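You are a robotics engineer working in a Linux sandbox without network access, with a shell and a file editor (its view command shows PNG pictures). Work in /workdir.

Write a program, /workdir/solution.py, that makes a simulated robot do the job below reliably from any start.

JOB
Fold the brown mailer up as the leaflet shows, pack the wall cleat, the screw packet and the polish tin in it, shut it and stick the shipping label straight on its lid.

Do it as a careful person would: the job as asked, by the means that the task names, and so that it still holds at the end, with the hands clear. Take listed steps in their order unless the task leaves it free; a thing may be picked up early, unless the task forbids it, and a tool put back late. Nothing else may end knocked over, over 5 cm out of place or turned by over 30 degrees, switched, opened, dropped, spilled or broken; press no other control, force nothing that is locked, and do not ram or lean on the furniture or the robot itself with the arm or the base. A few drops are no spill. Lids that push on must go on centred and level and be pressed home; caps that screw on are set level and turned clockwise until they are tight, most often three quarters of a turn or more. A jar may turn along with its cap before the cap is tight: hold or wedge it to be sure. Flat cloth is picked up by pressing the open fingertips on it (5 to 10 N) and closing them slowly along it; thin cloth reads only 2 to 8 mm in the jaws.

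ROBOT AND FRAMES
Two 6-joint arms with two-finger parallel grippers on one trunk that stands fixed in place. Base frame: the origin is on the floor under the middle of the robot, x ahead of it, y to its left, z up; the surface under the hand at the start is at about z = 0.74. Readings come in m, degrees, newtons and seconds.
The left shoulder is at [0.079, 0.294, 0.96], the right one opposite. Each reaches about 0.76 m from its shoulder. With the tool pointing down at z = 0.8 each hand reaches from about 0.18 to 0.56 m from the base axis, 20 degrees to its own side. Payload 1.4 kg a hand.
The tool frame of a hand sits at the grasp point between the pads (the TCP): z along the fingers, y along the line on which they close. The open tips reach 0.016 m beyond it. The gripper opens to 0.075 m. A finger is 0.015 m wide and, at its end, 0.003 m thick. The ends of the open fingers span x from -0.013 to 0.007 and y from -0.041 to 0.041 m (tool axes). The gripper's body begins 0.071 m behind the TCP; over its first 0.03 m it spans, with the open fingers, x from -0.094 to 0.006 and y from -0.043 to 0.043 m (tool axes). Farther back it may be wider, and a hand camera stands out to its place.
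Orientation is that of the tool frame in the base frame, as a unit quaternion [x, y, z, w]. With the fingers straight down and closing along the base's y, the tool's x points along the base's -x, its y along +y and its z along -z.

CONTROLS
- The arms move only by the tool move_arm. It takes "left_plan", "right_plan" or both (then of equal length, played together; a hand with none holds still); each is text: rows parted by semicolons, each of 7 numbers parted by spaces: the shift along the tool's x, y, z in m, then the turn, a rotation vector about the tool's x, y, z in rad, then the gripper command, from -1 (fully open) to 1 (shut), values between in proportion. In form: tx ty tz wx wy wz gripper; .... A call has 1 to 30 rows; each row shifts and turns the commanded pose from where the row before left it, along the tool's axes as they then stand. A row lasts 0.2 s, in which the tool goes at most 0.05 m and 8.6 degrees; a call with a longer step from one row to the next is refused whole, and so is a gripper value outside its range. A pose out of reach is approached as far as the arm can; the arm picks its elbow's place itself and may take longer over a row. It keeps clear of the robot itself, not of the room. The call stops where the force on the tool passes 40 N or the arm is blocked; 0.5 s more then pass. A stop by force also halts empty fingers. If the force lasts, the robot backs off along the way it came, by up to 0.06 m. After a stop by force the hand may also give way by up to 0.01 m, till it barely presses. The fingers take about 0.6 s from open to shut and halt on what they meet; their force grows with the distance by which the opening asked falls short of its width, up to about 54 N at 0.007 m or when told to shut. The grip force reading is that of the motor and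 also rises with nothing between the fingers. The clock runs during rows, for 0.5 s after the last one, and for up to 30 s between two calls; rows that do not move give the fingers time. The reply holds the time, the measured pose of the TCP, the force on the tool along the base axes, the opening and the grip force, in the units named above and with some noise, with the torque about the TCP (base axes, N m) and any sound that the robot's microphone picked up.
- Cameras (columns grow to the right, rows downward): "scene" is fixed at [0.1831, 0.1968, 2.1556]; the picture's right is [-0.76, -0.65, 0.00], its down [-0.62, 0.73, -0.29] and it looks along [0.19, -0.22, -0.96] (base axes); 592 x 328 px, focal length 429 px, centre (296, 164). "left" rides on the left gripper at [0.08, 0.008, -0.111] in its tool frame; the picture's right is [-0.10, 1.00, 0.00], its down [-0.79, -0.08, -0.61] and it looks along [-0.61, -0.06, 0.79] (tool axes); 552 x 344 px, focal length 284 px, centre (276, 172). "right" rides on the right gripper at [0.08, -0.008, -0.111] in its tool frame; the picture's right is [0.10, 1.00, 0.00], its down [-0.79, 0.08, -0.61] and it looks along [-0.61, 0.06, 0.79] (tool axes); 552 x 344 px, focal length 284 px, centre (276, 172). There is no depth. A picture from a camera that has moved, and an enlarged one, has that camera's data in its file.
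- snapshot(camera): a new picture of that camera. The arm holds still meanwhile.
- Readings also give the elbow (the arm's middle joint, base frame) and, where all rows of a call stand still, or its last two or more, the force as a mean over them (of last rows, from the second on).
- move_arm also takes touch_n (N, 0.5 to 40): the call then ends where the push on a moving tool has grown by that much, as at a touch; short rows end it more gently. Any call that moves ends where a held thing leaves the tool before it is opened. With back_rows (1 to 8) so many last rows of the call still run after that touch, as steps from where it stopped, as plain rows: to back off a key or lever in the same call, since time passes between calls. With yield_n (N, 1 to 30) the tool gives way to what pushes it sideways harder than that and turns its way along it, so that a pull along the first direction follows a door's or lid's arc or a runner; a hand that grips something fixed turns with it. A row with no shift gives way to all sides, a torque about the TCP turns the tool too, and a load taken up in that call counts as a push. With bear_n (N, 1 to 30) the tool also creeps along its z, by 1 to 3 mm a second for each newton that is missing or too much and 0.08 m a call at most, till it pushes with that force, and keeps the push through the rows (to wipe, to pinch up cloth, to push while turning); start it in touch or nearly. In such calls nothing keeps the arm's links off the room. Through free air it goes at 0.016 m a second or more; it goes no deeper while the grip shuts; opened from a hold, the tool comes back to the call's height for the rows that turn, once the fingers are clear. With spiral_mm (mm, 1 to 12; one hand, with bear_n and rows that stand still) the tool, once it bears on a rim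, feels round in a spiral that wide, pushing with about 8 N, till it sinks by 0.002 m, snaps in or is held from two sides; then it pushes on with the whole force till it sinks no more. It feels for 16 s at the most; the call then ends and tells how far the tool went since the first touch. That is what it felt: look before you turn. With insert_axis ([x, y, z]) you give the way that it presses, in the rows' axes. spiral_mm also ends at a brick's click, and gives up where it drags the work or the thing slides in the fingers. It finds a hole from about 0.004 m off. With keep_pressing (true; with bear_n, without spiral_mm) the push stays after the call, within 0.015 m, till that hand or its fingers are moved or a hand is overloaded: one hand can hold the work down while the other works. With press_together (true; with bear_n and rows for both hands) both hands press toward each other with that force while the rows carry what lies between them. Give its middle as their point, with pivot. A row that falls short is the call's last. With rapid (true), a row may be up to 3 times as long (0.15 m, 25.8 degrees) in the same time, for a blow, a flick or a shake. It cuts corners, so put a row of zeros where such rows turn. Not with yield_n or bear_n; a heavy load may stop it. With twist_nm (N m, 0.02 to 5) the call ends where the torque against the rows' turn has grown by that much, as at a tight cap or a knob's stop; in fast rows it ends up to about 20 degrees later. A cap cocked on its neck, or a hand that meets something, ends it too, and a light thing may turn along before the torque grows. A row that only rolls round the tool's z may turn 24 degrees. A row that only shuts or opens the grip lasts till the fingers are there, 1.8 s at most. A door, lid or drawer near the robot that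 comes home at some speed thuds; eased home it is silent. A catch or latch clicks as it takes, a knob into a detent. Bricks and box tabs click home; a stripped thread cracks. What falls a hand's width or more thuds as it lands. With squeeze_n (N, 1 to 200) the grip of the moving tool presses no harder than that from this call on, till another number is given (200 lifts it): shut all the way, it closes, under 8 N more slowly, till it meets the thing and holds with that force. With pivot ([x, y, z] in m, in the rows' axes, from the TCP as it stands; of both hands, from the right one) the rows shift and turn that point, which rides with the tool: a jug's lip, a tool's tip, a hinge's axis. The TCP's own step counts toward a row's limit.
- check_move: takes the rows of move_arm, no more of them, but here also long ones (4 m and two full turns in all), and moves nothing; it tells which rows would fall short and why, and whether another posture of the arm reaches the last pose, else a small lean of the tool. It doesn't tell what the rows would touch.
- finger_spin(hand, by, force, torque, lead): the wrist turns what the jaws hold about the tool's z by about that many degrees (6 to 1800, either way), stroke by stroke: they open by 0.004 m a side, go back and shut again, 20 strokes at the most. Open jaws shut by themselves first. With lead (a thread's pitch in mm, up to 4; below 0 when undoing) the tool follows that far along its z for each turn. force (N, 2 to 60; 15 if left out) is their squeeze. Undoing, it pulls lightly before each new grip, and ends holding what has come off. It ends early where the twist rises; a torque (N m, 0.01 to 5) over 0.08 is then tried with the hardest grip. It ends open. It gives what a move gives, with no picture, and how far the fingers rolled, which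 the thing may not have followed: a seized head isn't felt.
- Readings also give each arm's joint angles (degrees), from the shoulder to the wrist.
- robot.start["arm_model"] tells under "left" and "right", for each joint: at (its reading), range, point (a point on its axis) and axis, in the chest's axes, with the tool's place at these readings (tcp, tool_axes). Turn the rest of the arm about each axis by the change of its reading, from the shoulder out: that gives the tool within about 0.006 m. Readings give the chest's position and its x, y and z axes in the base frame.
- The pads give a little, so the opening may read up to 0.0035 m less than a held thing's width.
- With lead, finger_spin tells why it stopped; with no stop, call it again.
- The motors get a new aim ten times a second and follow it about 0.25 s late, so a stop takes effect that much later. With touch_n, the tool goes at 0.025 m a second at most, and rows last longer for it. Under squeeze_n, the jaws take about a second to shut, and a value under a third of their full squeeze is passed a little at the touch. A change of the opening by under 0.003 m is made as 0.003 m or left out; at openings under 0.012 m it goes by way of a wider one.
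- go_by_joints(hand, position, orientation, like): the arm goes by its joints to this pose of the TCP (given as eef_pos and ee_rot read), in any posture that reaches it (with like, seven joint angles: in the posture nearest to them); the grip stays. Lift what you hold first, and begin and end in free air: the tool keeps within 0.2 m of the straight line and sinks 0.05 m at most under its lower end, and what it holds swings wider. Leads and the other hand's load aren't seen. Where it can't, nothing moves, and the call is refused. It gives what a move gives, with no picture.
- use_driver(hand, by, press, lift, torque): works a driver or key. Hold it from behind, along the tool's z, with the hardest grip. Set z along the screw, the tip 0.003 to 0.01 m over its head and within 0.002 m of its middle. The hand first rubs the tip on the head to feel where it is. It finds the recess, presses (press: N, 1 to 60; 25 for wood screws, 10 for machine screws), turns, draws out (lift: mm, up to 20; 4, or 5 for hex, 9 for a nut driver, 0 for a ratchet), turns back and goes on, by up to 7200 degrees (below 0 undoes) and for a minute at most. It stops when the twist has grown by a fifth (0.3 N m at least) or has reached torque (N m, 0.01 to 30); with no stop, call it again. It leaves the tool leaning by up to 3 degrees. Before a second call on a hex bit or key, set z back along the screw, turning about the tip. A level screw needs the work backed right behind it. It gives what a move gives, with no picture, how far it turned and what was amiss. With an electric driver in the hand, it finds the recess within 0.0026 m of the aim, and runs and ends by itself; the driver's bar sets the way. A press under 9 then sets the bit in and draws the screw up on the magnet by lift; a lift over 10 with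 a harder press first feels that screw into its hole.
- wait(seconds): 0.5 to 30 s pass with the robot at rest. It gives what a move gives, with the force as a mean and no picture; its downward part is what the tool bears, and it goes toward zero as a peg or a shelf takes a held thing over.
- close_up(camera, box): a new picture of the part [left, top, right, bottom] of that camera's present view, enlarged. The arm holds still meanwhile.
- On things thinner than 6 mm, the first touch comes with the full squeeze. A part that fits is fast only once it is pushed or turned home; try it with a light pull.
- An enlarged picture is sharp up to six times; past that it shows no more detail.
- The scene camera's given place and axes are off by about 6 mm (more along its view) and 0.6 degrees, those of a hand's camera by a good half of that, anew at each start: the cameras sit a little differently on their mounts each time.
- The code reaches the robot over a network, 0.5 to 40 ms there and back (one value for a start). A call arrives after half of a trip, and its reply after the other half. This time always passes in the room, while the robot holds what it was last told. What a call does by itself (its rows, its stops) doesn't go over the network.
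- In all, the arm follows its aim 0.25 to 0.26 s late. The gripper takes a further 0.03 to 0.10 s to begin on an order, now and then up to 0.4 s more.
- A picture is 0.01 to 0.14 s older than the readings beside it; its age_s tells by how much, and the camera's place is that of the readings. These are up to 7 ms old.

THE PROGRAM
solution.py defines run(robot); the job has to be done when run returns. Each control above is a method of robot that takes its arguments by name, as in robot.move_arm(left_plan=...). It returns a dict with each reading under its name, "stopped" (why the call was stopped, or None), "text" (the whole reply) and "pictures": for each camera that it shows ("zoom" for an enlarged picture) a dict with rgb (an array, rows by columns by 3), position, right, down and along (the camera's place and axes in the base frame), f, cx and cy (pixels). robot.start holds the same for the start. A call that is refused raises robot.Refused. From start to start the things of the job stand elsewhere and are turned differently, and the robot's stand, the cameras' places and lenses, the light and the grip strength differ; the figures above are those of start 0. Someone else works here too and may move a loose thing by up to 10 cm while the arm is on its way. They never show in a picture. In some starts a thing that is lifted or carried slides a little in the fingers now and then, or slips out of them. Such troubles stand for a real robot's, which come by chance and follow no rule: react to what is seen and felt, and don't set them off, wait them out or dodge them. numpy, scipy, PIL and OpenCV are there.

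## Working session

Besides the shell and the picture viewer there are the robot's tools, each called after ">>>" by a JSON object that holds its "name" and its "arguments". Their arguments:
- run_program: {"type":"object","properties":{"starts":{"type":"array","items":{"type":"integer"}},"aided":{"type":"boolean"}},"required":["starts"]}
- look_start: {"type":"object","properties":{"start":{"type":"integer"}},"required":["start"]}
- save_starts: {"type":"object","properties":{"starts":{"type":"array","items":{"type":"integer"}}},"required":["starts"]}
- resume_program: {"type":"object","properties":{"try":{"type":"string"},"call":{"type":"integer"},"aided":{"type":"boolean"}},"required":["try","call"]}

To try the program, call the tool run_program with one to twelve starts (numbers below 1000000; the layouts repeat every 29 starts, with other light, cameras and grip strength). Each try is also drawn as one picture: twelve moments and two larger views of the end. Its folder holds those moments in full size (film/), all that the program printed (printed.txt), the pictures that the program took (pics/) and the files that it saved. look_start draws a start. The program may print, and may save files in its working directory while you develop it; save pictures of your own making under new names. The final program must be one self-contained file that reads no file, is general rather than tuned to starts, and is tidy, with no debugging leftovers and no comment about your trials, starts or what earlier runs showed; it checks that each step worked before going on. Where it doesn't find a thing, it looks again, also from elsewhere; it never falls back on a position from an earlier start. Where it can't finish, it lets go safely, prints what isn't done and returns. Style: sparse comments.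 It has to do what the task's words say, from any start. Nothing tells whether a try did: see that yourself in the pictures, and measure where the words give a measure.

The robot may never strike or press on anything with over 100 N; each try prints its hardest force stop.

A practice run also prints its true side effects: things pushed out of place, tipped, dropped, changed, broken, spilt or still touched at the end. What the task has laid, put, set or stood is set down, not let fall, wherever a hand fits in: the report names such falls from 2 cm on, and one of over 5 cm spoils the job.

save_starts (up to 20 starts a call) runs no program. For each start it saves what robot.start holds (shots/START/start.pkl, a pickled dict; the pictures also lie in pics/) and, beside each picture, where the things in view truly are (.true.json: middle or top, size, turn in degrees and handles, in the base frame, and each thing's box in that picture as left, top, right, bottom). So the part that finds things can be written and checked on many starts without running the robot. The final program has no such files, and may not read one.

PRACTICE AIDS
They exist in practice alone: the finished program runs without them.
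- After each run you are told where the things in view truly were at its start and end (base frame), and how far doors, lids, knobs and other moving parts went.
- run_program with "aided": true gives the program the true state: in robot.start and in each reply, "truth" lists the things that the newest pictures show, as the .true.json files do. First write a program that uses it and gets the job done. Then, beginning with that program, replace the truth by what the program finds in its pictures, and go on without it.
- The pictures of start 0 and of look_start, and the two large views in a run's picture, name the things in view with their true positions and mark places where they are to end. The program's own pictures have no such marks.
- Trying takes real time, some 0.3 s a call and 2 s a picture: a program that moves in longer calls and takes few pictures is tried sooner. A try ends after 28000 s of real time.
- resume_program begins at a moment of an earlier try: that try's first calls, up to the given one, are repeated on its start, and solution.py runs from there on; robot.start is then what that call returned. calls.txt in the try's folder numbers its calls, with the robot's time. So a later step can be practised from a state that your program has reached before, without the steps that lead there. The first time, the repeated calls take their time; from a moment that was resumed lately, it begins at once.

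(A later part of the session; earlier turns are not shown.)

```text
truly, parts that move: brown mailer right lid wing turns from 90 (shut) to 0 (open) degrees: 0 at the start, 0 to 0 on the way, 0 at the end; brown mailer tuck flap turns from 90 (shut) to 0 (open) degrees: -0 at the start, -0 to -0 on the way, -0 at the end; brown mailer lid turns from 90 (shut) to 0 (open) degrees: -0 at the start, -0 to -0 on the way, -0 at the end; brown mailer right back ear turns from 90 (shut) to 0 (open) degrees: 0 at the start, 0 to 0 on the way, 0 at the end; brown mailer back wall turns from 90 (shut) to 0 (open) degrees: -0 at the start, -0 to -0 on the way, -0 at the end; brown mailer left lid wing turns from 90 (shut) to 0 (open) degrees: 0 at the start, 0 to 0 on the way, 0 at the end; brown mailer right outer wall turns from 90 (shut) to 0 (open) degrees: 0 at the start, 0 to 0 on the way, 0 at the end; brown mailer right wall top turns from 90 (shut) to 0 (open) degrees: 0 at the start, 0 to 0 on the way, 0 at the end
FAILED lay_out 147 Trouble('the flat mailer does not get to where it can be folded')

start 333: the program ran to its end; ended at 1332 s after 780 calls; force stops 0; side effects: none; picture: runs/093_start333/film.png
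truly, at the start (base frame, m): brown mailer middle [0.339, 0.052, 0.741], turned -116.0 degrees; wall cleat middle [0.228, 0.311, 0.748], turned -141.0 degrees; brown mailer inside top [0.343, 0.05, 0.743], turned -116.0 degrees; screw packet middle [0.509, 0.37, 0.748], turned -59.0 degrees; polish tin middle [0.509, 0.192, 0.748], turned -177.0 degrees; shipping label middle [0.248, -0.387, 0.815], turned -108.0 degrees; brown mailer left front ear middle [0.308, 0.211, 0.741], turned to -0.0 degrees (shut 90.0, open 0.0); brown mailer left inner wall middle [0.433, 0.243, 0.741], turned to 0.0 degrees (shut 90.0, open 0.0); brown mailer left wall top middle [0.417, 0.209, 0.741], turned to 0.0 degrees (shut 90.0, open 0.0); brown mailer left outer wall middle [0.4, 0.175, 0.741], turned to 0.0 degrees (shut 90.0, open 0.0); brown mailer right outer wall middle [0.278, -0.072, 0.741], turned to 0.0 degrees (shut 90.0, open 0.0); brown mailer right wall top middle [0.262, -0.106, 0.741], turned to 0.0 degrees (shut 90.0, open 0.0); brown mailer right front ear middle [0.193, -0.021, 0.741], turned to -0.0 degrees (shut 90.0, open 0.0); brown mailer right inner wall middle [0.245, -0.14, 0.741], turned to 0.0 degrees (shut 90.0, open 0.0); brown mailer right back ear middle [0.371, -0.108, 0.741], turned to 0.0 degrees (shut 90.0, open 0.0); brown mailer front wall middle [0.25, 0.096, 0.741], turned to 0.0 degrees (shut 90.0, open 0.0)
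truly, at the end (base frame, m): brown mailer middle [0.416, -0.007, 0.741], turned -67.0 degrees; shipping label middle [0.422, -0.031, 0.81], turned -66.0 degrees; label feeder middle [0.28, -0.397, 0.777], turned -108.0 degrees; brown mailer left wall top middle [0.377, 0.085, 0.811], turned to 80.9 degrees (shut 90.0, open 0.0); brown mailer right front ear middle [0.422, -0.114, 0.775], turned to 89.6 degrees (shut 90.0, open 0.0); brown mailer left outer wall middle [0.375, 0.088, 0.776], turned to 89.7 degrees (shut 90.0, open 0.0); brown mailer right wall top middle [0.456, -0.099, 0.811], turned to 80.9 degrees (shut 90.0, open 0.0); brown mailer left inner wall middle [0.378, 0.081, 0.778], turned to 98.4 degrees (shut 90.0, open 0.0); brown mailer left front ear middle [0.343, 0.07, 0.775], turned to 89.6 degrees (shut 90.0, open 0.0); brown mailer left lid wing middle [0.38, 0.076, 0.782], turned to 92.7 degrees (shut 90.0, open 0.0); brown mailer right outer wall middle [0.457, -0.102, 0.776], turned to 89.7 degrees (shut 90.0, open 0.0); brown mailer right lid wing middle [0.452, -0.091, 0.782], turned to 92.4 degrees (shut 90.0, open 0.0); brown mailer right inner wall middle [0.454, -0.096, 0.778], turned to 98.4 degrees (shut 90.0, open 0.0); brown mailer front wall middle [0.355, -0.033, 0.776], turned to 89.3 degrees (shut 90.0, open 0.0); brown mailer tuck flap middle [0.358, -0.032, 0.775], turned to 88.7 degrees (shut 90.0, open 0.0); fence lock lever middle [0.54, 0.56, 0.935], turned to -0.0 degrees (shut 0.0, open 75.0)
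truly, parts that move: brown mailer left front ear turns from 90 (shut) to 0 (open) degrees: -0 at the start, -41.7 to 172 on the way, 89.6 at the end; brown mailer left inner wall turns from 90 (shut) to 0 (open) degrees: 0 at the start, 0 to 111.1 on the way, 98.4 at the end; brown mailer left wall top turns from 90 (shut) to 0 (open) degrees: 0 at the start, -0.3 to 98.6 on the way, 80.9 at the end; brown mailer left outer wall turns from 90 (shut) to 0 (open) degrees: 0 at the start, -0.3 to 90.4 on the way, 89.7 at the end; brown mailer right outer wall turns from 90 (shut) to 0 (open) degrees: 0 at the start, 0 to 90.4 on the way, 89.7 at the end; brown mailer right wall top turns from 90 (shut) to 0 (open) degrees: 0 at the start, 0 to 98 on the way, 80.9 at the end; brown mailer right front ear turns from 90 (shut) to 0 (open) degrees: -0 at the start, -41.7 to 172 on the way, 89.6 at the end; brown mailer right inner wall turns from 90 (shut) to 0 (open) degrees: 0 at the start, 0 to 106.2 on the way, 98.4 at the end
DONE 780

start 336: the program ran to its end; ended at 1096 s after 640 calls; force stops 0; side effects: none; picture: runs/093_start336/film.png
truly, at the start (base frame, m): brown mailer middle [0.441, -0.206, 0.741], turned -98.0 degrees; wall cleat middle [0.414, 0.129, 0.748], turned 72.0 degrees; brown mailer inside top [0.445, -0.207, 0.743], turned -98.0 degrees; screw packet middle [0.63, -0.004, 0.748], turned -118.0 degrees; polish tin middle [0.658, 0.185, 0.748], turned -47.0 degrees; shipping label middle [0.451, -0.588, 0.815], turned -101.0 degrees; brown mailer right front ear middle [0.325, -0.321, 0.741], turned to -0.0 degrees (shut 90.0, open 0.0); brown mailer front wall middle [0.342, -0.192, 0.741], turned to 0.0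 degrees (shut 90.0, open 0.0); brown mailer right outer wall middle [0.421, -0.343, 0.741], turned to 0.0 degrees (shut 90.0, open 0.0); brown mailer right wall top middle [0.416, -0.38, 0.741], turned to 0.0 degrees (shut 90.0, open 0.0); brown mailer right inner wall middle [0.411, -0.417, 0.741], turned to 0.0 degrees (shut 90.0, open 0.0); brown mailer left front ear middle [0.362, -0.064, 0.741], turned to -0.0 degrees (shut 90.0, open 0.0); brown mailer right back ear middle [0.52, -0.349, 0.741], turned to 0.0 degrees (shut 90.0, open 0.0); brown mailer back wall middle [0.54, -0.221, 0.741], turned to -0.0 degrees (shut 90.0, open 0.0); brown mailer left outer wall middle [0.46, -0.07, 0.741], turned to 0.0 degrees (shut 90.0, open 0.0); brown mailer left wall top middle [0.466, -0.032, 0.741], turned to 0.0 degrees (shut 90.0, open 0.0)
truly, at the end (base frame, m): brown mailer middle [0.374, -0.02, 0.741], turned -88.0 degrees; shipping label middle [0.377, -0.042, 0.81], turned -87.0 degrees; brown mailer right wall top middle [0.377, -0.12, 0.811], turned to 81.7 degrees (shut 90.0, open 0.0); brown mailer right front ear middle [0.341, -0.121, 0.775], turned to 89.6 degrees (shut 90.0, open 0.0); brown mailer right outer wall middle [0.377, -0.123, 0.776], turned to 89.7 degrees (shut 90.0, open 0.0); brown mailer right inner wall middle [0.377, -0.116, 0.777], turned to 97.7 degrees (shut 90.0, open 0.0); brown mailer right lid wing middle [0.377, -0.111, 0.782], turned to 92.0 degrees (shut 90.0, open 0.0); brown mailer left wall top middle [0.37, 0.08, 0.811], turned to 77.8 degrees (shut 90.0, open 0.0); brown mailer left front ear middle [0.334, 0.079, 0.775], turned to 89.6 degrees (shut 90.0, open 0.0); brown mailer left outer wall middle [0.37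, 0.084, 0.776], turned to 89.7 degrees (shut 90.0, open 0.0); brown mailer left inner wall middle [0.37, 0.077, 0.778], turned to 101.5 degrees (shut 90.0, open 0.0); brown mailer left lid wing middle [0.371, 0.071, 0.782], turned to 91.8 degrees (shut 90.0, open 0.0); brown mailer lid middle [0.374, -0.02, 0.808], turned to 91.1 degrees (shut 90.0, open 0.0); brown mailer front wall middle [0.308, -0.022, 0.776], turned to 89.4 degrees (shut 90.0, open 0.0); brown mailer tuck flap middle [0.311, -0.022, 0.775], turned to 88.6 degrees (shut 90.0, open 0.0); brown mailer back wall middle [0.439, -0.018, 0.776], turned to 91.0 degrees (shut 90.0, open 0.0)
truly, parts that move: brown mailer right front ear turns from 90 (shut) to 0 (open) degrees: -0 at the start, -7.4 to 172 on the way, 89.6 at the end; brown mailer front wall turns from 90 (shut) to 0 (open) degrees: 0 at the start, 0 to 138.6 on the way, 89.4 at the end; brown mailer right outer wall turns from 90 (shut) to 0 (open) degrees: 0 at the start, 0 to 90.4 on the way, 89.7 at the end; brown mailer right wall top turns from 90 (shut) to 0 (open) degrees: 0 at the start, -0.1 to 98.1 on the way, 81.7 at the end; brown mailer right inner wall turns from 90 (shut) to 0 (open) degrees: 0 at the start, 0 to 110.5 on the way, 97.7 at the end; brown mailer left front ear turns from 90 (shut) to 0 (open) degrees: -0 at the start, -7.4 to 172 on the way, 89.6 at the end; brown mailer right back ear turns from 90 (shut) to 0 (open) degrees: 0 at the start, 0 to 172 on the way, 89.6 at the end; brown mailer back wall turns from 90 (shut) to 0 (open) degrees: -0 at the start, -0 to 92 on the way, 91 at the end
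DONE 640

start 343: the program ran to its end; ended at 586 s after 391 calls; force stops 1, the hardest at 40 N; side effects: none; picture: runs/093_start343/film.png
truly, at the start (base frame, m): brown mailer middle [0.387, -0.068, 0.741], turned -69.0 degrees; wall cleat middle [0.297, 0.239, 0.748], turned -107.0 degrees; brown mailer inside top [0.39, -0.067, 0.743], turned -69.0 degrees; screw packet middle [0.584, 0.215, 0.748], turned -124.0 degrees; polish tin middle [0.441, 0.295, 0.748], turned 49.0 degrees; shipping label middle [0.387, -0.387, 0.815], turned -110.0 degrees; fence lock lever middle [0.59, 0.51, 0.935], turned to -0.0 degrees (shut 0.0, open 75.0); label feeder middle [0.418, -0.399, 0.777], turned -110.0 degrees; brown mailer right front ear middle [0.34, -0.224, 0.741], turned to -0.0 degrees (shut 90.0, open 0.0); brown mailer right inner wall middle [0.462, -0.267, 0.741], turned to 0.0 degrees (shut 90.0, open 0.0); brown mailer right wall top middle [0.449, -0.233, 0.741], turned to 0.0 degrees (shut 90.0, open 0.0); brown mailer right outer wall middle [0.435, -0.197, 0.741], turned to 0.0 degrees (shut 90.0, open 0.0); router table fence middle [0.552, 0.903, 0.936], slid to 0.0 (shut 0.0, open 0.085); brown mailer front wall middle [0.293, -0.103, 0.741], turned to 0.0 degrees (shut 90.0, open 0.0)
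truly, at the end (base frame, m): brown mailer middle [0.397, 0.01, 0.778], turned -91.0 degrees; wall cleat middle [0.293, 0.357, 0.748], turned -90.0 degrees; brown mailer inside top [0.401, 0.009, 0.777], turned -91.0 degrees; screw packet middle [0.413, 0.357, 0.748], turned -91.0 degrees; polish tin middle [0.253, 0.289, 0.748], turned 20.0 degrees; shipping label middle [0.387, -0.387, 0.815], turned -110.0 degrees; brown mailer right inner wall middle [0.394, -0.204, 0.779], turned to 0.0 degrees (shut 90.0, open 0.0); label feeder middle [0.418, -0.399, 0.777], turned -110.0 degrees; brown mailer left wall top middle [0.43, 0.157, 0.824], turned to 41.2 degrees (shut 90.0, open 0.0); brown mailer left front ear middle [0.386, 0.11, 0.829], turned to 89.4 degrees (shut 90.0, open 0.0); brown mailer right wall top middle [0.395, -0.166, 0.778], turned to 0.0 degrees (shut 90.0, open 0.0); brown mailer left inner wall middle [0.442, 0.128, 0.842], turned to 56.6 degrees (shut 90.0, open 0.0); brown mailer left outer wall middle [0.414, 0.135, 0.8], turned to 49.9 degrees (shut 90.0, open 0.0); brown mailer right front ear middle [0.382, -0.093, 0.83], turned to 85.0 degrees (shut 90.0, open 0.0); brown mailer right outer wall middle [0.395, -0.128, 0.778], turned to 0.2 degrees (shut 90.0, open 0.0); brown mailer front wall middle [0.358, 0.01, 0.844], turned to 84.1 degrees (shut 90.0, open 0.0)
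truly, parts that move: fence lock lever turns from 0 (shut) to 75 (open) degrees: -0 at the start, -0 to -0 on the way, -0 at the end; brown mailer right front ear turns from 90 (shut) to 0 (open) degrees: -0 at the start, -30.4 to 172 on the way, 85 at the end; brown mailer right inner wall turns from 90 (shut) to 0 (open) degrees: 0 at the start, 0 to 0.3 on the way, 0 at the end; brown mailer right wall top turns from 90 (shut) to 0 (open) degrees: 0 at the start, -0.3 to 0 on the way, 0 at the end; brown mailer right outer wall turns from 90 (shut) to 0 (open) degrees: 0 at the start, 0 to 7.8 on the way, 0.2 at the end; router table fence slides from 0 (shut) to 85 (open) mm: 0 at the start, 0 to 0 on the way, 0 at the end; brown mailer front wall turns from 90 (shut) to 0 (open) degrees: 0 at the start, 0 to 147.7 on the way, 84.1 at the end; brown mailer left inner wall turns from 90 (shut) to 0 (open) degrees: 0 at the start, 0 to 109.7 on the way, 56.6 at the end
FAILED fold_sides 388 Trouble('the side walls do not get rolled in')

start 345: the program ran to its end; ended at 199 s after 175 calls; force stops 0; side effects: none; picture: runs/093_start345/film.png
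truly, at the start (base frame, m): brown mailer middle [0.359, 0.016, 0.741], turned -86.0 degrees; wall cleat middle [0.365, 0.352, 0.748], turned -171.0 degrees; brown mailer inside top [0.363, 0.016, 0.743], turned -86.0 degrees; screw packet middle [0.623, 0.243, 0.748], turned -5.0 degrees; polish tin middle [0.714, 0.242, 0.748], turned -8.0 degrees; shipping label middle [0.333, -0.376, 0.815], turned -88.0 degrees; brown mailer left front ear middle [0.252, 0.139, 0.741], turned to -0.0 degrees (shut 90.0, open 0.0); brown mailer left wall top middle [0.348, 0.192, 0.741], turned to 0.0 degrees (shut 90.0, open 0.0); brown mailer left outer wall middle [0.35, 0.154, 0.741], turned to 0.0 degrees (shut 90.0, open 0.0); brown mailer left inner wall middle [0.345, 0.229, 0.741], turned to 0.0 degrees (shut 90.0, open 0.0); brown mailer right front ear middle [0.268, -0.119, 0.741], turned to -0.0 degrees (shut 90.0, open 0.0); brown mailer front wall middle [0.259, 0.01, 0.741], turned to 0.0 degrees (shut 90.0, open 0.0); brown mailer right outer wall middle [0.367, -0.122, 0.741], turned to 0.0 degrees (shut 90.0, open 0.0); brown mailer right wall top middle [0.369, -0.159, 0.741], turned to 0.0 degrees (shut 90.0, open 0.0); brown mailer left back ear middle [0.449, 0.151, 0.741], turned to 0.0 degrees (shut 90.0, open 0.0); brown mailer right inner wall middle [0.372, -0.197, 0.741], turned to 0.0 degrees (shut 90.0, open 0.0)
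truly, at the end (base frame, m): brown mailer middle [0.359, 0.016, 0.741], turned -86.0 degrees; wall cleat middle [0.365, 0.352, 0.748], turned -171.0 degrees; brown mailer inside top [0.363, 0.016, 0.743], turned -86.0 degrees; screw packet middle [0.556, 0.248, 0.748], turned -1.0 degrees; polish tin middle [0.714, 0.242, 0.748], turned -8.0 degrees; shipping label middle [0.333, -0.376, 0.815], turned -88.0 degrees; label feeder middle [0.366, -0.375, 0.777], turned -88.0 degrees; brown mailer left inner wall middle [0.345, 0.229, 0.741], turned to 0.0 degrees (shut 90.0, open 0.0); brown mailer left wall top middle [0.348, 0.192, 0.741], turned to 0.0 degrees (shut 90.0, open 0.0); brown mailer right inner wall middle [0.372, -0.197, 0.741], turned to 0.0 degrees (shut 90.0, open 0.0); brown mailer left front ear middle [0.252, 0.139, 0.741], turned to -0.0 degrees (shut 90.0, open 0.0); brown mailer left outer wall middle [0.35, 0.154, 0.741], turned to 0.0 degrees (shut 90.0, open 0.0); brown mailer right wall top middle [0.369, -0.159, 0.741], turned to 0.0 degrees (shut 90.0, open 0.0); brown mailer right front ear middle [0.268, -0.119, 0.741], turned to -0.0 degrees (shut 90.0, open 0.0); brown mailer right outer wall middle [0.367, -0.122, 0.741], turned to 0.0 degrees (shut 90.0, open 0.0); brown mailer left back ear middle [0.449, 0.151, 0.741], turned to 0.0 degrees (shut 90.0, open 0.0)
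truly, parts that move: brown mailer left front ear turns from 90 (shut) to 0 (open) degrees: -0 at the start, -0 to -0 on the way, -0 at the end; brown mailer left wall top turns from 90 (shut) to 0 (open) degrees: 0 at the start, 0 to 0 on the way, 0 at the end; brown mailer left outer wall turns from 90 (shut) to 0 (open) degrees: 0 at the start, 0 to 0 on the way, 0 at the end; brown mailer left inner wall turns from 90 (shut) to 0 (open) degrees: 0 at the start, 0 to 0 on the way, 0 at the end; brown mailer right front ear turns from 90 (shut) to 0 (open) degrees: -0 at the start, -0 to -0 on the way, -0 at the end; brown mailer front wall turns from 90 (shut) to 0 (open) degrees: 0 at the start, 0 to 0 on the way, 0 at the end; brown mailer right outer wall turns from 90 (shut) to 0 (open) degrees: 0 at the start, 0 to 0 on the way, 0 at the end; brown mailer right wall top turns from 90 (shut) to 0 (open) degrees: 0 at the start, 0 to 0 on the way, 0 at the end
FAILED lay_out 172 Trouble('the flat mailer does not get to where it can be folded')

start 346: the program ran to its end; ended at 1042 s after 592 calls; force stops 0; side effects: none; picture: runs/093_start346/film.png
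truly, at the start (base frame, m): brown mailer middle [0.403, 0.02, 0.741], turned -111.0 degrees; wall cleat middle [0.582, 0.336, 0.748], turned -78.0 degrees; brown mailer inside top [0.406, 0.018, 0.743], turned -111.0 degrees; screw packet middle [0.66, 0.194, 0.748], turned 4.0 degrees; polish tin middle [0.323, 0.38, 0.748], turned -65.0 degrees; shipping label middle [0.343, -0.327, 0.815], turned -105.0 degrees; brown mailer right outer wall middle [0.352, -0.109, 0.741], turned to 0.0 degrees (shut 90.0, open 0.0); brown mailer right wall top middle [0.338, -0.144, 0.741], turned to 0.0 degrees (shut 90.0, open 0.0); brown mailer right front ear middle [0.263, -0.065, 0.741], turned to -0.0 degrees (shut 90.0, open 0.0); brown mailer right inner wall middle [0.325, -0.179, 0.741], turned to 0.0 degrees (shut 90.0, open 0.0); brown mailer right back ear middle [0.447, -0.137, 0.741], turned to 0.0 degrees (shut 90.0, open 0.0); brown mailer front wall middle [0.31, 0.056, 0.741], turned to 0.0 degrees (shut 90.0, open 0.0); brown mailer left front ear middle [0.358, 0.176, 0.741], turned to -0.0 degrees (shut 90.0, open 0.0); brown mailer back wall middle [0.496, -0.017, 0.741], turned to -0.0 degrees (shut 90.0, open 0.0); label feeder middle [0.375, -0.335, 0.777], turned -105.0 degrees; brown mailer left outer wall middle [0.453, 0.148, 0.741], turned to 0.0 degrees (shut 90.0, open 0.0)
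truly, at the end (base frame, m): brown mailer middle [0.365, 0.013, 0.741], turned -87.0 degrees; shipping label middle [0.366, -0.005, 0.81], turned -86.0 degrees; label feeder middle [0.375, -0.335, 0.777], turned -105.0 degrees; brown mailer left wall top middle [0.361, 0.113, 0.811], turned to 77.3 degrees (shut 90.0, open 0.0); brown mailer left front ear middle [0.324, 0.111, 0.775], turned to 89.6 degrees (shut 90.0, open 0.0); brown mailer left outer wall middle [0.36, 0.117, 0.776], turned to 89.7 degrees (shut 90.0, open 0.0); brown mailer right wall top middle [0.37, -0.087, 0.811], turned to 81.4 degrees (shut 90.0, open 0.0); brown mailer left inner wall middle [0.361, 0.109, 0.778], turned to 101.9 degrees (shut 90.0, open 0.0); brown mailer left lid wing middle [0.361, 0.105, 0.782], turned to 91.3 degrees (shut 90.0, open 0.0); brown mailer right outer wall middle [0.37, -0.09, 0.776], turned to 89.7 degrees (shut 90.0, open 0.0); brown mailer right inner wall middle [0.37, -0.083, 0.778], turned to 97.9 degrees (shut 90.0, open 0.0); brown mailer right lid wing middle [0.37, -0.078, 0.782], turned to 92.2 degrees (shut 90.0, open 0.0); brown mailer lid middle [0.366, 0.013, 0.808], turned to 90.9 degrees (shut 90.0, open 0.0); brown mailer front wall middle [0.299, 0.01, 0.776], turned to 89.3 degrees (shut 90.0, open 0.0); brown mailer tuck flap middle [0.302, 0.01, 0.775], turned to 88.7 degrees (shut 90.0, open 0.0); brown mailer back wall middle [0.43, 0.016, 0.776], turned to 91.0 degrees (shut 90.0, open 0.0)
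truly, parts that move: brown mailer right outer wall turns from 90 (shut) to 0 (open) degrees: 0 at the start, 0 to 90.4 on the way, 89.7 at the end; brown mailer right wall top turns from 90 (shut) to 0 (open) degrees: 0 at the start, 0 to 98.1 on the way, 81.4 at the end; brown mailer right front ear turns from 90 (shut) to 0 (open) degrees: -0 at the start, -5.9 to 172 on the way, 89.6 at the end; brown mailer right inner wall turns from 90 (shut) to 0 (open) degrees: 0 at the start, 0 to 102.1 on the way, 97.9 at the end; brown mailer right back ear turns from 90 (shut) to 0 (open) degrees: 0 at the start, 0 to 172 on the way, 89.6 at the end; brown mailer front wall turns from 90 (shut) to 0 (open) degrees: 0 at the start, 0 to 137.8 on the way, 89.3 at the end; brown mailer left front ear turns from 90 (shut) to 0 (open) degrees: -0 at the start, -5.9 to 172 on the way, 89.6 at the end; brown mailer back wall turns from 90 (shut) to 0 (open) degrees: -0 at the start, -0 to 92 on the way, 91 at the end
DONE 592

start 325: the program ran to its end; ended at 247 s after 176 calls; force stops 0; side effects: none; picture: runs/093_start325/film.png
truly, at the start (base frame, m): brown mailer middle [0.439, -0.043, 0.741], turned -123.0 degrees; wall cleat middle [0.388, 0.258, 0.748], turned 148.0 degrees; brown mailer inside top [0.442, -0.045, 0.743], turned -123.0 degrees; screw packet middle [0.686, 0.08, 0.748], turned -4.0 degrees; polish tin middle [0.572, 0.244, 0.748], turned -33.0 degrees; shipping label middle [0.56, -0.459, 0.815], turned -115.0 degrees; brown mailer right front ear middle [0.286, -0.099, 0.741], turned to -0.0 degrees (shut 90.0, open 0.0); brown mailer right outer wall middle [0.364, -0.159, 0.741], turned to 0.0 degrees (shut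 90.0, open 0.0); brown mailer right wall top middle [0.343, -0.191, 0.741], turned to 0.0 degrees (shut 90.0, open 0.0); brown mailer right inner wall middle [0.323, -0.222, 0.741], turned to 0.0 degrees (shut 90.0, open 0.0); brown mailer front wall middle [0.355, 0.011, 0.741], turned to 0.0 degrees (shut 90.0, open 0.0); brown mailer right back ear middle [0.452, -0.205, 0.741], turned to 0.0 degrees (shut 90.0, open 0.0); brown mailer back wall middle [0.523, -0.097, 0.741], turned to -0.0 degrees (shut 90.0, open 0.0); brown mailer right lid wing middle [0.542, -0.25, 0.741], turned to 0.0 degrees (shut 90.0, open 0.0); brown mailer left front ear middle [0.426, 0.119, 0.741], turned to -0.0 degrees (shut 90.0, open 0.0); brown mailer left outer wall middle [0.514, 0.073, 0.741], turned to 0.0 degrees (shut 90.0, open 0.0)
truly, at the end (base frame, m): brown mailer middle [0.439, -0.043, 0.741], turned -123.0 degrees; wall cleat middle [0.381, 0.306, 0.748], turned 91.0 degrees; brown mailer inside top [0.442, -0.045, 0.743], turned -123.0 degrees; screw packet middle [0.686, 0.08, 0.748], turned -4.0 degrees; polish tin middle [0.492, 0.293, 0.748], turned -19.0 degrees; shipping label middle [0.56, -0.459, 0.815], turned -115.0 degrees; brown mailer right inner wall middle [0.323, -0.222, 0.741], turned to 0.0 degrees (shut 90.0, open 0.0); brown mailer right wall top middle [0.343, -0.191, 0.741], turned to 0.0 degrees (shut 90.0, open 0.0); brown mailer right outer wall middle [0.364, -0.159, 0.741], turned to 0.0 degrees (shut 90.0, open 0.0); brown mailer right back ear middle [0.452, -0.205, 0.741], turned to 0.0 degrees (shut 90.0, open 0.0); brown mailer right front ear middle [0.286, -0.099, 0.741], turned to -0.0 degrees (shut 90.0, open 0.0); brown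 mailer left front ear middle [0.426, 0.119, 0.741], turned to -0.0 degrees (shut 90.0, open 0.0); brown mailer right lid wing middle [0.542, -0.25, 0.741], turned to 0.0 degrees (shut 90.0, open 0.0); brown mailer front wall middle [0.355, 0.011, 0.741], turned to 0.0 degrees (shut 90.0, open 0.0); brown mailer back wall middle [0.523, -0.097, 0.741], turned to -0.0 degrees (shut 90.0, open 0.0); label feeder middle [0.59, -0.473, 0.777], turned -115.0 degrees
truly, parts that move: brown mailer right front ear turns from 90 (shut) to 0 (open) degrees: -0 at the start, -0 to -0 on the way, -0 at the end; brown mailer right outer wall turns from 90 (shut) to 0 (open) degrees: 0 at the start, 0 to 0 on the way, 0 at the end; brown mailer right wall top turns from 90 (shut) to 0 (open) degrees: 0 at the start, 0 to 0 on the way, 0 at the end; brown mailer right inner wall turns from 90 (shut) to 0 (open) degrees: 0 at the start, 0 to 0 on the way, 0 at the end; brown mailer front wall turns from 90 (shut) to 0 (open) degrees: 0 at the start, 0 to 0 on the way, 0 at the end; brown mailer right back ear turns from 90 (shut) to 0 (open) degrees: 0 at the start, 0 to 0 on the way, 0 at the end; brown mailer back wall turns from 90 (shut) to 0 (open) degrees: -0 at the start, -0 to -0 on the way, -0 at the end; brown mailer right lid wing turns from 90 (shut) to 0 (open) degrees: 0 at the start, 0 to 0 on the way, 0 at the end
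FAILED lay_out 173 Trouble('the flat mailer does not get to where it can be folded')

start 327: the program ran to its end; ended at 769 s after 470 calls; force stops 0; side effects: kit mailer right inner is still touched; picture: runs/093_start327/film.png
truly, at the start (base frame, m): brown mailer middle [0.543, 0.027, 0.741], turned 131.0 degrees; wall cleat middle [0.387, 0.327, 0.748], turned 152.0 degrees; brown mailer inside top [0.54, 0.025, 0.743], turned 131.0 degrees; screw packet middle [0.661, 0.216, 0.748], turned -34.0 degrees; polish tin middle [0.506, 0.339, 0.748], turned 169.0 degrees; shipping label middle [0.537, -0.392, 0.815], turned -74.0 degrees; brown mailer right lid wing middle [0.314, -0.014, 0.741], turned to 0.0 degrees (shut 90.0, open 0.0); brown mailer tuck flap middle [0.32, -0.164, 0.741], turned to -0.0 degrees (shut 90.0, open 0.0); brown mailer lid middle [0.392, -0.102, 0.741], turned to 0.0 degrees (shut 90.0, open 0.0); brown mailer right back ear middle [0.383, 0.061, 0.741], turned to 0.0 degrees (shut 90.0, open 0.0); brown mailer right inner wall middle [0.403, 0.189, 0.741], turned to 0.0 degrees (shut 90.0, open 0.0); brown mailer back wall middle [0.467, -0.038, 0.741], turned to -0.0 degrees (shut 90.0, open 0.0); brown mailer right wall top middle [0.428, 0.16, 0.741], turned to 0.0 degrees (shut 90.0, open 0.0); brown mailer right outer wall middle [0.453, 0.132, 0.741], turned to 0.0 degrees (shut 90.0, open 0.0); brown mailer left lid wing middle [0.469, -0.192, 0.741], turned to 0.0 degrees (shut 90.0, open 0.0); brown mailer right front ear middle [0.533, 0.19, 0.741], turned to -0.0 degrees (shut 90.0, open 0.0)
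truly, at the end (base frame, m): brown mailer middle [0.328, 0.045, 0.741], turned -172.0 degrees; wall cleat middle [0.383, 0.355, 0.748], turned 91.0 degrees; brown mailer inside top [0.329, 0.042, 0.743], turned -172.0 degrees; screw packet middle [0.592, 0.355, 0.748], turned -90.0 degrees; polish tin middle [0.487, 0.36, 0.748], turned -170.0 degrees; shipping label middle [0.537, -0.392, 0.815], turned -74.0 degrees; brown mailer tuck flap middle [0.371, -0.245, 0.742], turned to -0.0 degrees (shut 90.0, open 0.0); brown mailer right lid wing middle [0.24, -0.169, 0.742], turned to -0.0 degrees (shut 90.0, open 0.0); brown mailer front wall middle [0.314, 0.144, 0.742], turned to 0.0 degrees (shut 90.0, open 0.0); brown mailer lid middle [0.357, -0.151, 0.742], turned to 0.0 degrees (shut 90.0, open 0.0); brown mailer right front ear middle [0.186, 0.124, 0.742], turned to 0.1 degrees (shut 90.0, open 0.0); brown mailer left front ear middle [0.442, 0.162, 0.742], turned to 0.1 degrees (shut 90.0, open 0.0); brown mailer right back ear middle [0.214, -0.071, 0.741], turned to -0.0 degrees (shut 90.0, open 0.0); brown mailer left lid wing middle [0.474, -0.135, 0.742], turned to 0.2 degrees (shut 90.0, open 0.0); brown mailer back wall middle [0.343, -0.054, 0.741], turned to 0.0 degrees (shut 90.0, open 0.0); label feeder middle [0.569, -0.383, 0.777], turned -74.0 degrees
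truly, parts that move: brown mailer right lid wing turns from 90 (shut) to 0 (open) degrees: 0 at the start, 0 to 0 on the way, -0 at the end; brown mailer tuck flap turns from 90 (shut) to 0 (open) degrees: -0 at the start, -0.1 to 0.1 on the way, -0 at the end; brown mailer lid turns from 90 (shut) to 0 (open) degrees: 0 at the start, -0.1 to 0 on the way, 0 at the end; brown mailer right back ear turns from 90 (shut) to 0 (open) degrees: 0 at the start, 0 to 0 on the way, -0 at the end; brown mailer right inner wall turns from 90 (shut) to 0 (open) degrees: 0 at the start, 0 to 0 on the way, 0 at the end; brown mailer back wall turns from 90 (shut) to 0 (open) degrees: -0 at the start, -0.1 to -0 on the way, 0 at the end; brown mailer right wall top turns from 90 (shut) to 0 (open) degrees: 0 at the start, -0.4 to 0 on the way, -0.4 at the end; brown mailer right outer wall turns from 90 (shut) to 0 (open) degrees: 0 at the start, -1.2 to 0.1 on the way, -0.8 at the end
FAILED lay_out 467 Trouble('the flat mailer does not get to where it can be folded')

start 341: the program ran to its end; ended at 1185 s after 697 calls; force stops 0; side effects: none; picture: runs/093_start341/film.png
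truly, at the start (base frame, m): brown mailer middle [0.515, -0.178, 0.741], turned -14.0 degrees; wall cleat middle [0.331, 0.3, 0.748], turned -175.0 degrees; brown mailer inside top [0.516, -0.174, 0.743], turned -14.0 degrees; screw packet middle [0.587, 0.233, 0.748], turned -179.0 degrees; polish tin middle [0.481, 0.326, 0.748], turned -159.0 degrees; shipping label middle [0.34, -0.44, 0.815], turned -67.0 degrees; brown mailer left inner wall middle [0.309, -0.125, 0.741], turned to 0.0 degrees (shut 90.0, open 0.0); brown mailer left wall top middle [0.345, -0.134, 0.741], turned to 0.0 degrees (shut 90.0, open 0.0); brown mailer left outer wall middle [0.382, -0.143, 0.741], turned to 0.0 degrees (shut 90.0, open 0.0); brown mailer left front ear middle [0.365, -0.241, 0.741], turned to -0.0 degrees (shut 90.0, open 0.0); brown mailer left lid wing middle [0.451, 0.045, 0.741], turned to 0.0 degrees (shut 90.0, open 0.0); brown mailer left back ear middle [0.414, -0.05, 0.741], turned to 0.0 degrees (shut 90.0, open 0.0); brown mailer front wall middle [0.491, -0.274, 0.741], turned to 0.0 degrees (shut 90.0, open 0.0); label feeder middle [0.37, -0.427, 0.777], turned -67.0 degrees; brown mailer tuck flap middle [0.588, 0.106, 0.741], turned to -0.0 degrees (shut 90.0, open 0.0); brown mailer back wall middle [0.54, -0.081, 0.741], turned to -0.0 degrees (shut 90.0, open 0.0)
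truly, at the end (base frame, m): brown mailer middle [0.432, 0.0, 0.741], turned -51.0 degrees; shipping label middle [0.443, -0.017, 0.81], turned -50.0 degrees; label feeder middle [0.37, -0.427, 0.777], turned -67.0 degrees; brown mailer left wall top middle [0.369, 0.077, 0.811], turned to 79.9 degrees (shut 90.0, open 0.0); brown mailer left outer wall middle [0.367, 0.08, 0.776], turned to 89.7 degrees (shut 90.0, open 0.0); brown mailer left inner wall middle [0.371, 0.074, 0.778], turned to 99.4 degrees (shut 90.0, open 0.0); brown mailer left lid wing middle [0.375, 0.071, 0.782], turned to 91.9 degrees (shut 90.0, open 0.0); brown mailer right front ear middle [0.468, -0.101, 0.775], turned to 89.6 degrees (shut 90.0, open 0.0); brown mailer front wall middle [0.381, -0.042, 0.776], turned to 89.3 degrees (shut 90.0, open 0.0); brown mailer tuck flap middle [0.384, -0.04, 0.775], turned to 88.6 degrees (shut 90.0, open 0.0); brown mailer right wall top middle [0.496, -0.078, 0.811], turned to 81.2 degrees (shut 90.0, open 0.0); brown mailer right lid wing middle [0.49, -0.07, 0.782], turned to 92.5 degrees (shut 90.0, open 0.0); brown mailer right outer wall middle [0.498, -0.08, 0.776], turned to 89.7 degrees (shut 90.0, open 0.0); brown mailer right inner wall middle [0.493, -0.075, 0.778], turned to 98.1 degrees (shut 90.0, open 0.0); brown mailer lid middle [0.433, 0.0, 0.808], turned to 91.0 degrees (shut 90.0, open 0.0); brown mailer back wall middle [0.483, 0.041, 0.776], turned to 91.0 degrees (shut 90.0, open 0.0)
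truly, parts that move: brown mailer left inner wall turns from 90 (shut) to 0 (open) degrees: 0 at the start, 0 to 104.3 on the way, 99.4 at the end; brown mailer left wall top turns from 90 (shut) to 0 (open) degrees: 0 at the start, 0 to 97.8 on the way, 79.9 at the end; brown mailer left outer wall turns from 90 (shut) to 0 (open) degrees: 0 at the start, -0.1 to 90.4 on the way, 89.7 at the end; brown mailer left front ear turns from 90 (shut) to 0 (open) degrees: -0 at the start, -18.3 to 172 on the way, 89.6 at the end; brown mailer left lid wing turns from 90 (shut) to 0 (open) degrees: 0 at the start, 0 to 172 on the way, 91.9 at the end; brown mailer left back ear turns from 90 (shut) to 0 (open) degrees: 0 at the start, 0 to 172 on the way, 89.6 at the end; brown mailer front wall turns from 90 (shut) to 0 (open) degrees: 0 at the start, 0 to 143.1 on the way, 89.3 at the end; brown mailer tuck flap turns from 90 (shut) to 0 (open) degrees: -0 at the start, -0.4 to 140.1 on the way, 88.6 at the end
DONE 697

start 331: the program ran to its end; ended at 878 s after 499 calls; force stops 0; side effects: none; picture: runs/093_start331/film.png
truly, at the start (base frame, m): brown mailer middle [0.356, -0.05, 0.741], turned -82.0 degrees; wall cleat middle [0.343, 0.254, 0.748], turned 101.0 degrees; brown mailer inside top [0.36, -0.049, 0.743], turned -82.0 degrees; screw packet middle [0.514, 0.222, 0.748], turned -135.0 degrees; polish tin middle [0.543, 0.364, 0.748], turned 14.0 degrees; shipping label middle [0.352, -0.382, 0.815], turned -80.0 degrees; brown mailer front wall middle [0.258, -0.064, 0.741], turned to 0.0 degrees (shut 90.0, open 0.0); brown mailer right front ear middle [0.277, -0.192, 0.741], turned to 0.0 degrees (shut 90.0,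 open 0.0); brown mailer left front ear middle [0.24, 0.064, 0.741], turned to -0.0 degrees (shut 90.0, open 0.0); brown mailer right outer wall middle [0.376, -0.187, 0.741], turned to 0.0 degrees (shut 90.0, open 0.0); brown mailer left outer wall middle [0.337, 0.087, 0.741], turned to 0.0 degrees (shut 90.0, open 0.0); brown mailer right wall top middle [0.382, -0.224, 0.741], turned to 0.0 degrees (shut 90.0, open 0.0); brown mailer back wall middle [0.456, -0.036, 0.741], turned to -0.0 degrees (shut 90.0, open 0.0); brown mailer left wall top middle [0.331, 0.124, 0.741], turned to 0.0 degrees (shut 90.0, open 0.0); brown mailer right inner wall middle [0.387, -0.261, 0.741], turned to 0.0 degrees (shut 90.0, open 0.0); brown mailer right back ear middle [0.473, -0.164, 0.741], turned to 0.0 degrees (shut 90.0, open 0.0)
truly, at the end (base frame, m): shipping label middle [0.372, -0.023, 0.81], turned -84.0 degrees; label feeder middle [0.385, -0.377, 0.777], turned -80.0 degrees; brown mailer left wall top middle [0.36, 0.101, 0.811], turned to 79.7 degrees (shut 90.0, open 0.0); brown mailer right wall top middle [0.376, -0.099, 0.811], turned to 80.3 degrees (shut 90.0, open 0.0); brown mailer right front ear middle [0.339, -0.101, 0.775], turned to 89.6 degrees (shut 90.0, open 0.0); brown mailer left outer wall middle [0.36, 0.104, 0.776], turned to 89.7 degrees (shut 90.0, open 0.0); brown mailer left inner wall middle [0.36, 0.097, 0.778], turned to 99.6 degrees (shut 90.0, open 0.0); brown mailer left lid wing middle [0.361, 0.092, 0.782], turned to 92.5 degrees (shut 90.0, open 0.0); brown mailer right outer wall middle [0.376, -0.102, 0.776], turned to 89.7 degrees (shut 90.0, open 0.0); brown mailer right inner wall middle [0.375, -0.095, 0.778], turned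 to 99.0 degrees (shut 90.0, open 0.0); brown mailer right lid wing middle [0.375, -0.089, 0.782], turned to 92.5 degrees (shut 90.0, open 0.0); brown mailer lid middle [0.368, 0.001, 0.808], turned to 91.0 degrees (shut 90.0, open 0.0); brown mailer front wall middle [0.302, -0.004, 0.776], turned to 89.3 degrees (shut 90.0, open 0.0); brown mailer tuck flap middle [0.305, -0.004, 0.775], turned to 88.6 degrees (shut 90.0, open 0.0); brown mailer back wall middle [0.433, 0.006, 0.776], turned to 91.0 degrees (shut 90.0, open 0.0); fence lock lever middle [0.64, 0.56, 0.935], turned to -0.0 degrees (shut 0.0, open 75.0)
truly, parts that move: brown mailer front wall turns from 90 (shut) to 0 (open) degrees: 0 at the start, 0 to 147 on the way, 89.3 at the end; brown mailer right front ear turns from 90 (shut) to 0 (open) degrees: 0 at the start, -27.9 to 172 on the way, 89.6 at the end; brown mailer left front ear turns from 90 (shut) to 0 (open) degrees: -0 at the start, -27.9 to 172 on the way, 89.6 at the end; brown mailer right outer wall turns from 90 (shut) to 0 (open) degrees: 0 at the start, 0 to 90.4 on the way, 89.7 at the end; brown mailer left outer wall turns from 90 (shut) to 0 (open) degrees: 0 at the start, -0.4 to 90.4 on the way, 89.7 at the end; brown mailer right wall top turns from 90 (shut) to 0 (open) degrees: 0 at the start, -0.1 to 98.2 on the way, 80.3 at the end; brown mailer back wall turns from 90 (shut) to 0 (open) degrees: -0 at the start, -0 to 91.1 on the way, 91 at the end; brown mailer left wall top turns from 90 (shut) to 0 (open) degrees: 0 at the start, 0 to 98 on the way, 79.7 at the end
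DONE 499
```

```bash
cd /workdir; ls runs | grep 093; wc -l src/*.py; for s in 330 345 325; do echo == $s; grep -n -i "trouble\|FAILED\|refus" runs/093_start$s/log.txt | cut -c1-220 | head -8; done
```

```text
093_start323
093_start324
093_start325
093_start327
093_start330
093_start331
093_start333
093_start336
093_start341
093_start343
093_start345
093_start346
   116 src/a_geom.py
   113 src/b_arm.py
   134 src/c_mailer.py
   212 src/d_vision.py
    59 src/d_wares.py
   107 src/d_xlabel.py
   246 src/e_rig.py
   118 src/f_calib.py
   170 src/f_plan.py
   397 src/g_fold.py
   264 src/h_pack.py
   106 src/i_shut.py
   171 src/j_label.py
   250 src/k_job.py
     2 src/x1.py
     2 src/x2.py
    17 src/x3.py
    14 src/x4.py
    32 src/x_base.py
   103 src/x_dev.py
  2633 total
== 330
172:    raise Trouble('the flat mailer does not get to where it can be folded')
173:<run_path>.Trouble: the flat mailer does not get to where it can be folded
== 345
177:    raise Trouble('the flat mailer does not get to where it can be folded')
178:<run_path>.Trouble: the flat mailer does not get to where it can be folded
== 325
183:    raise Trouble('the flat mailer does not get to where it can be folded')
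184:<run_path>.Trouble: the flat mailer does not get to where it can be folded
```

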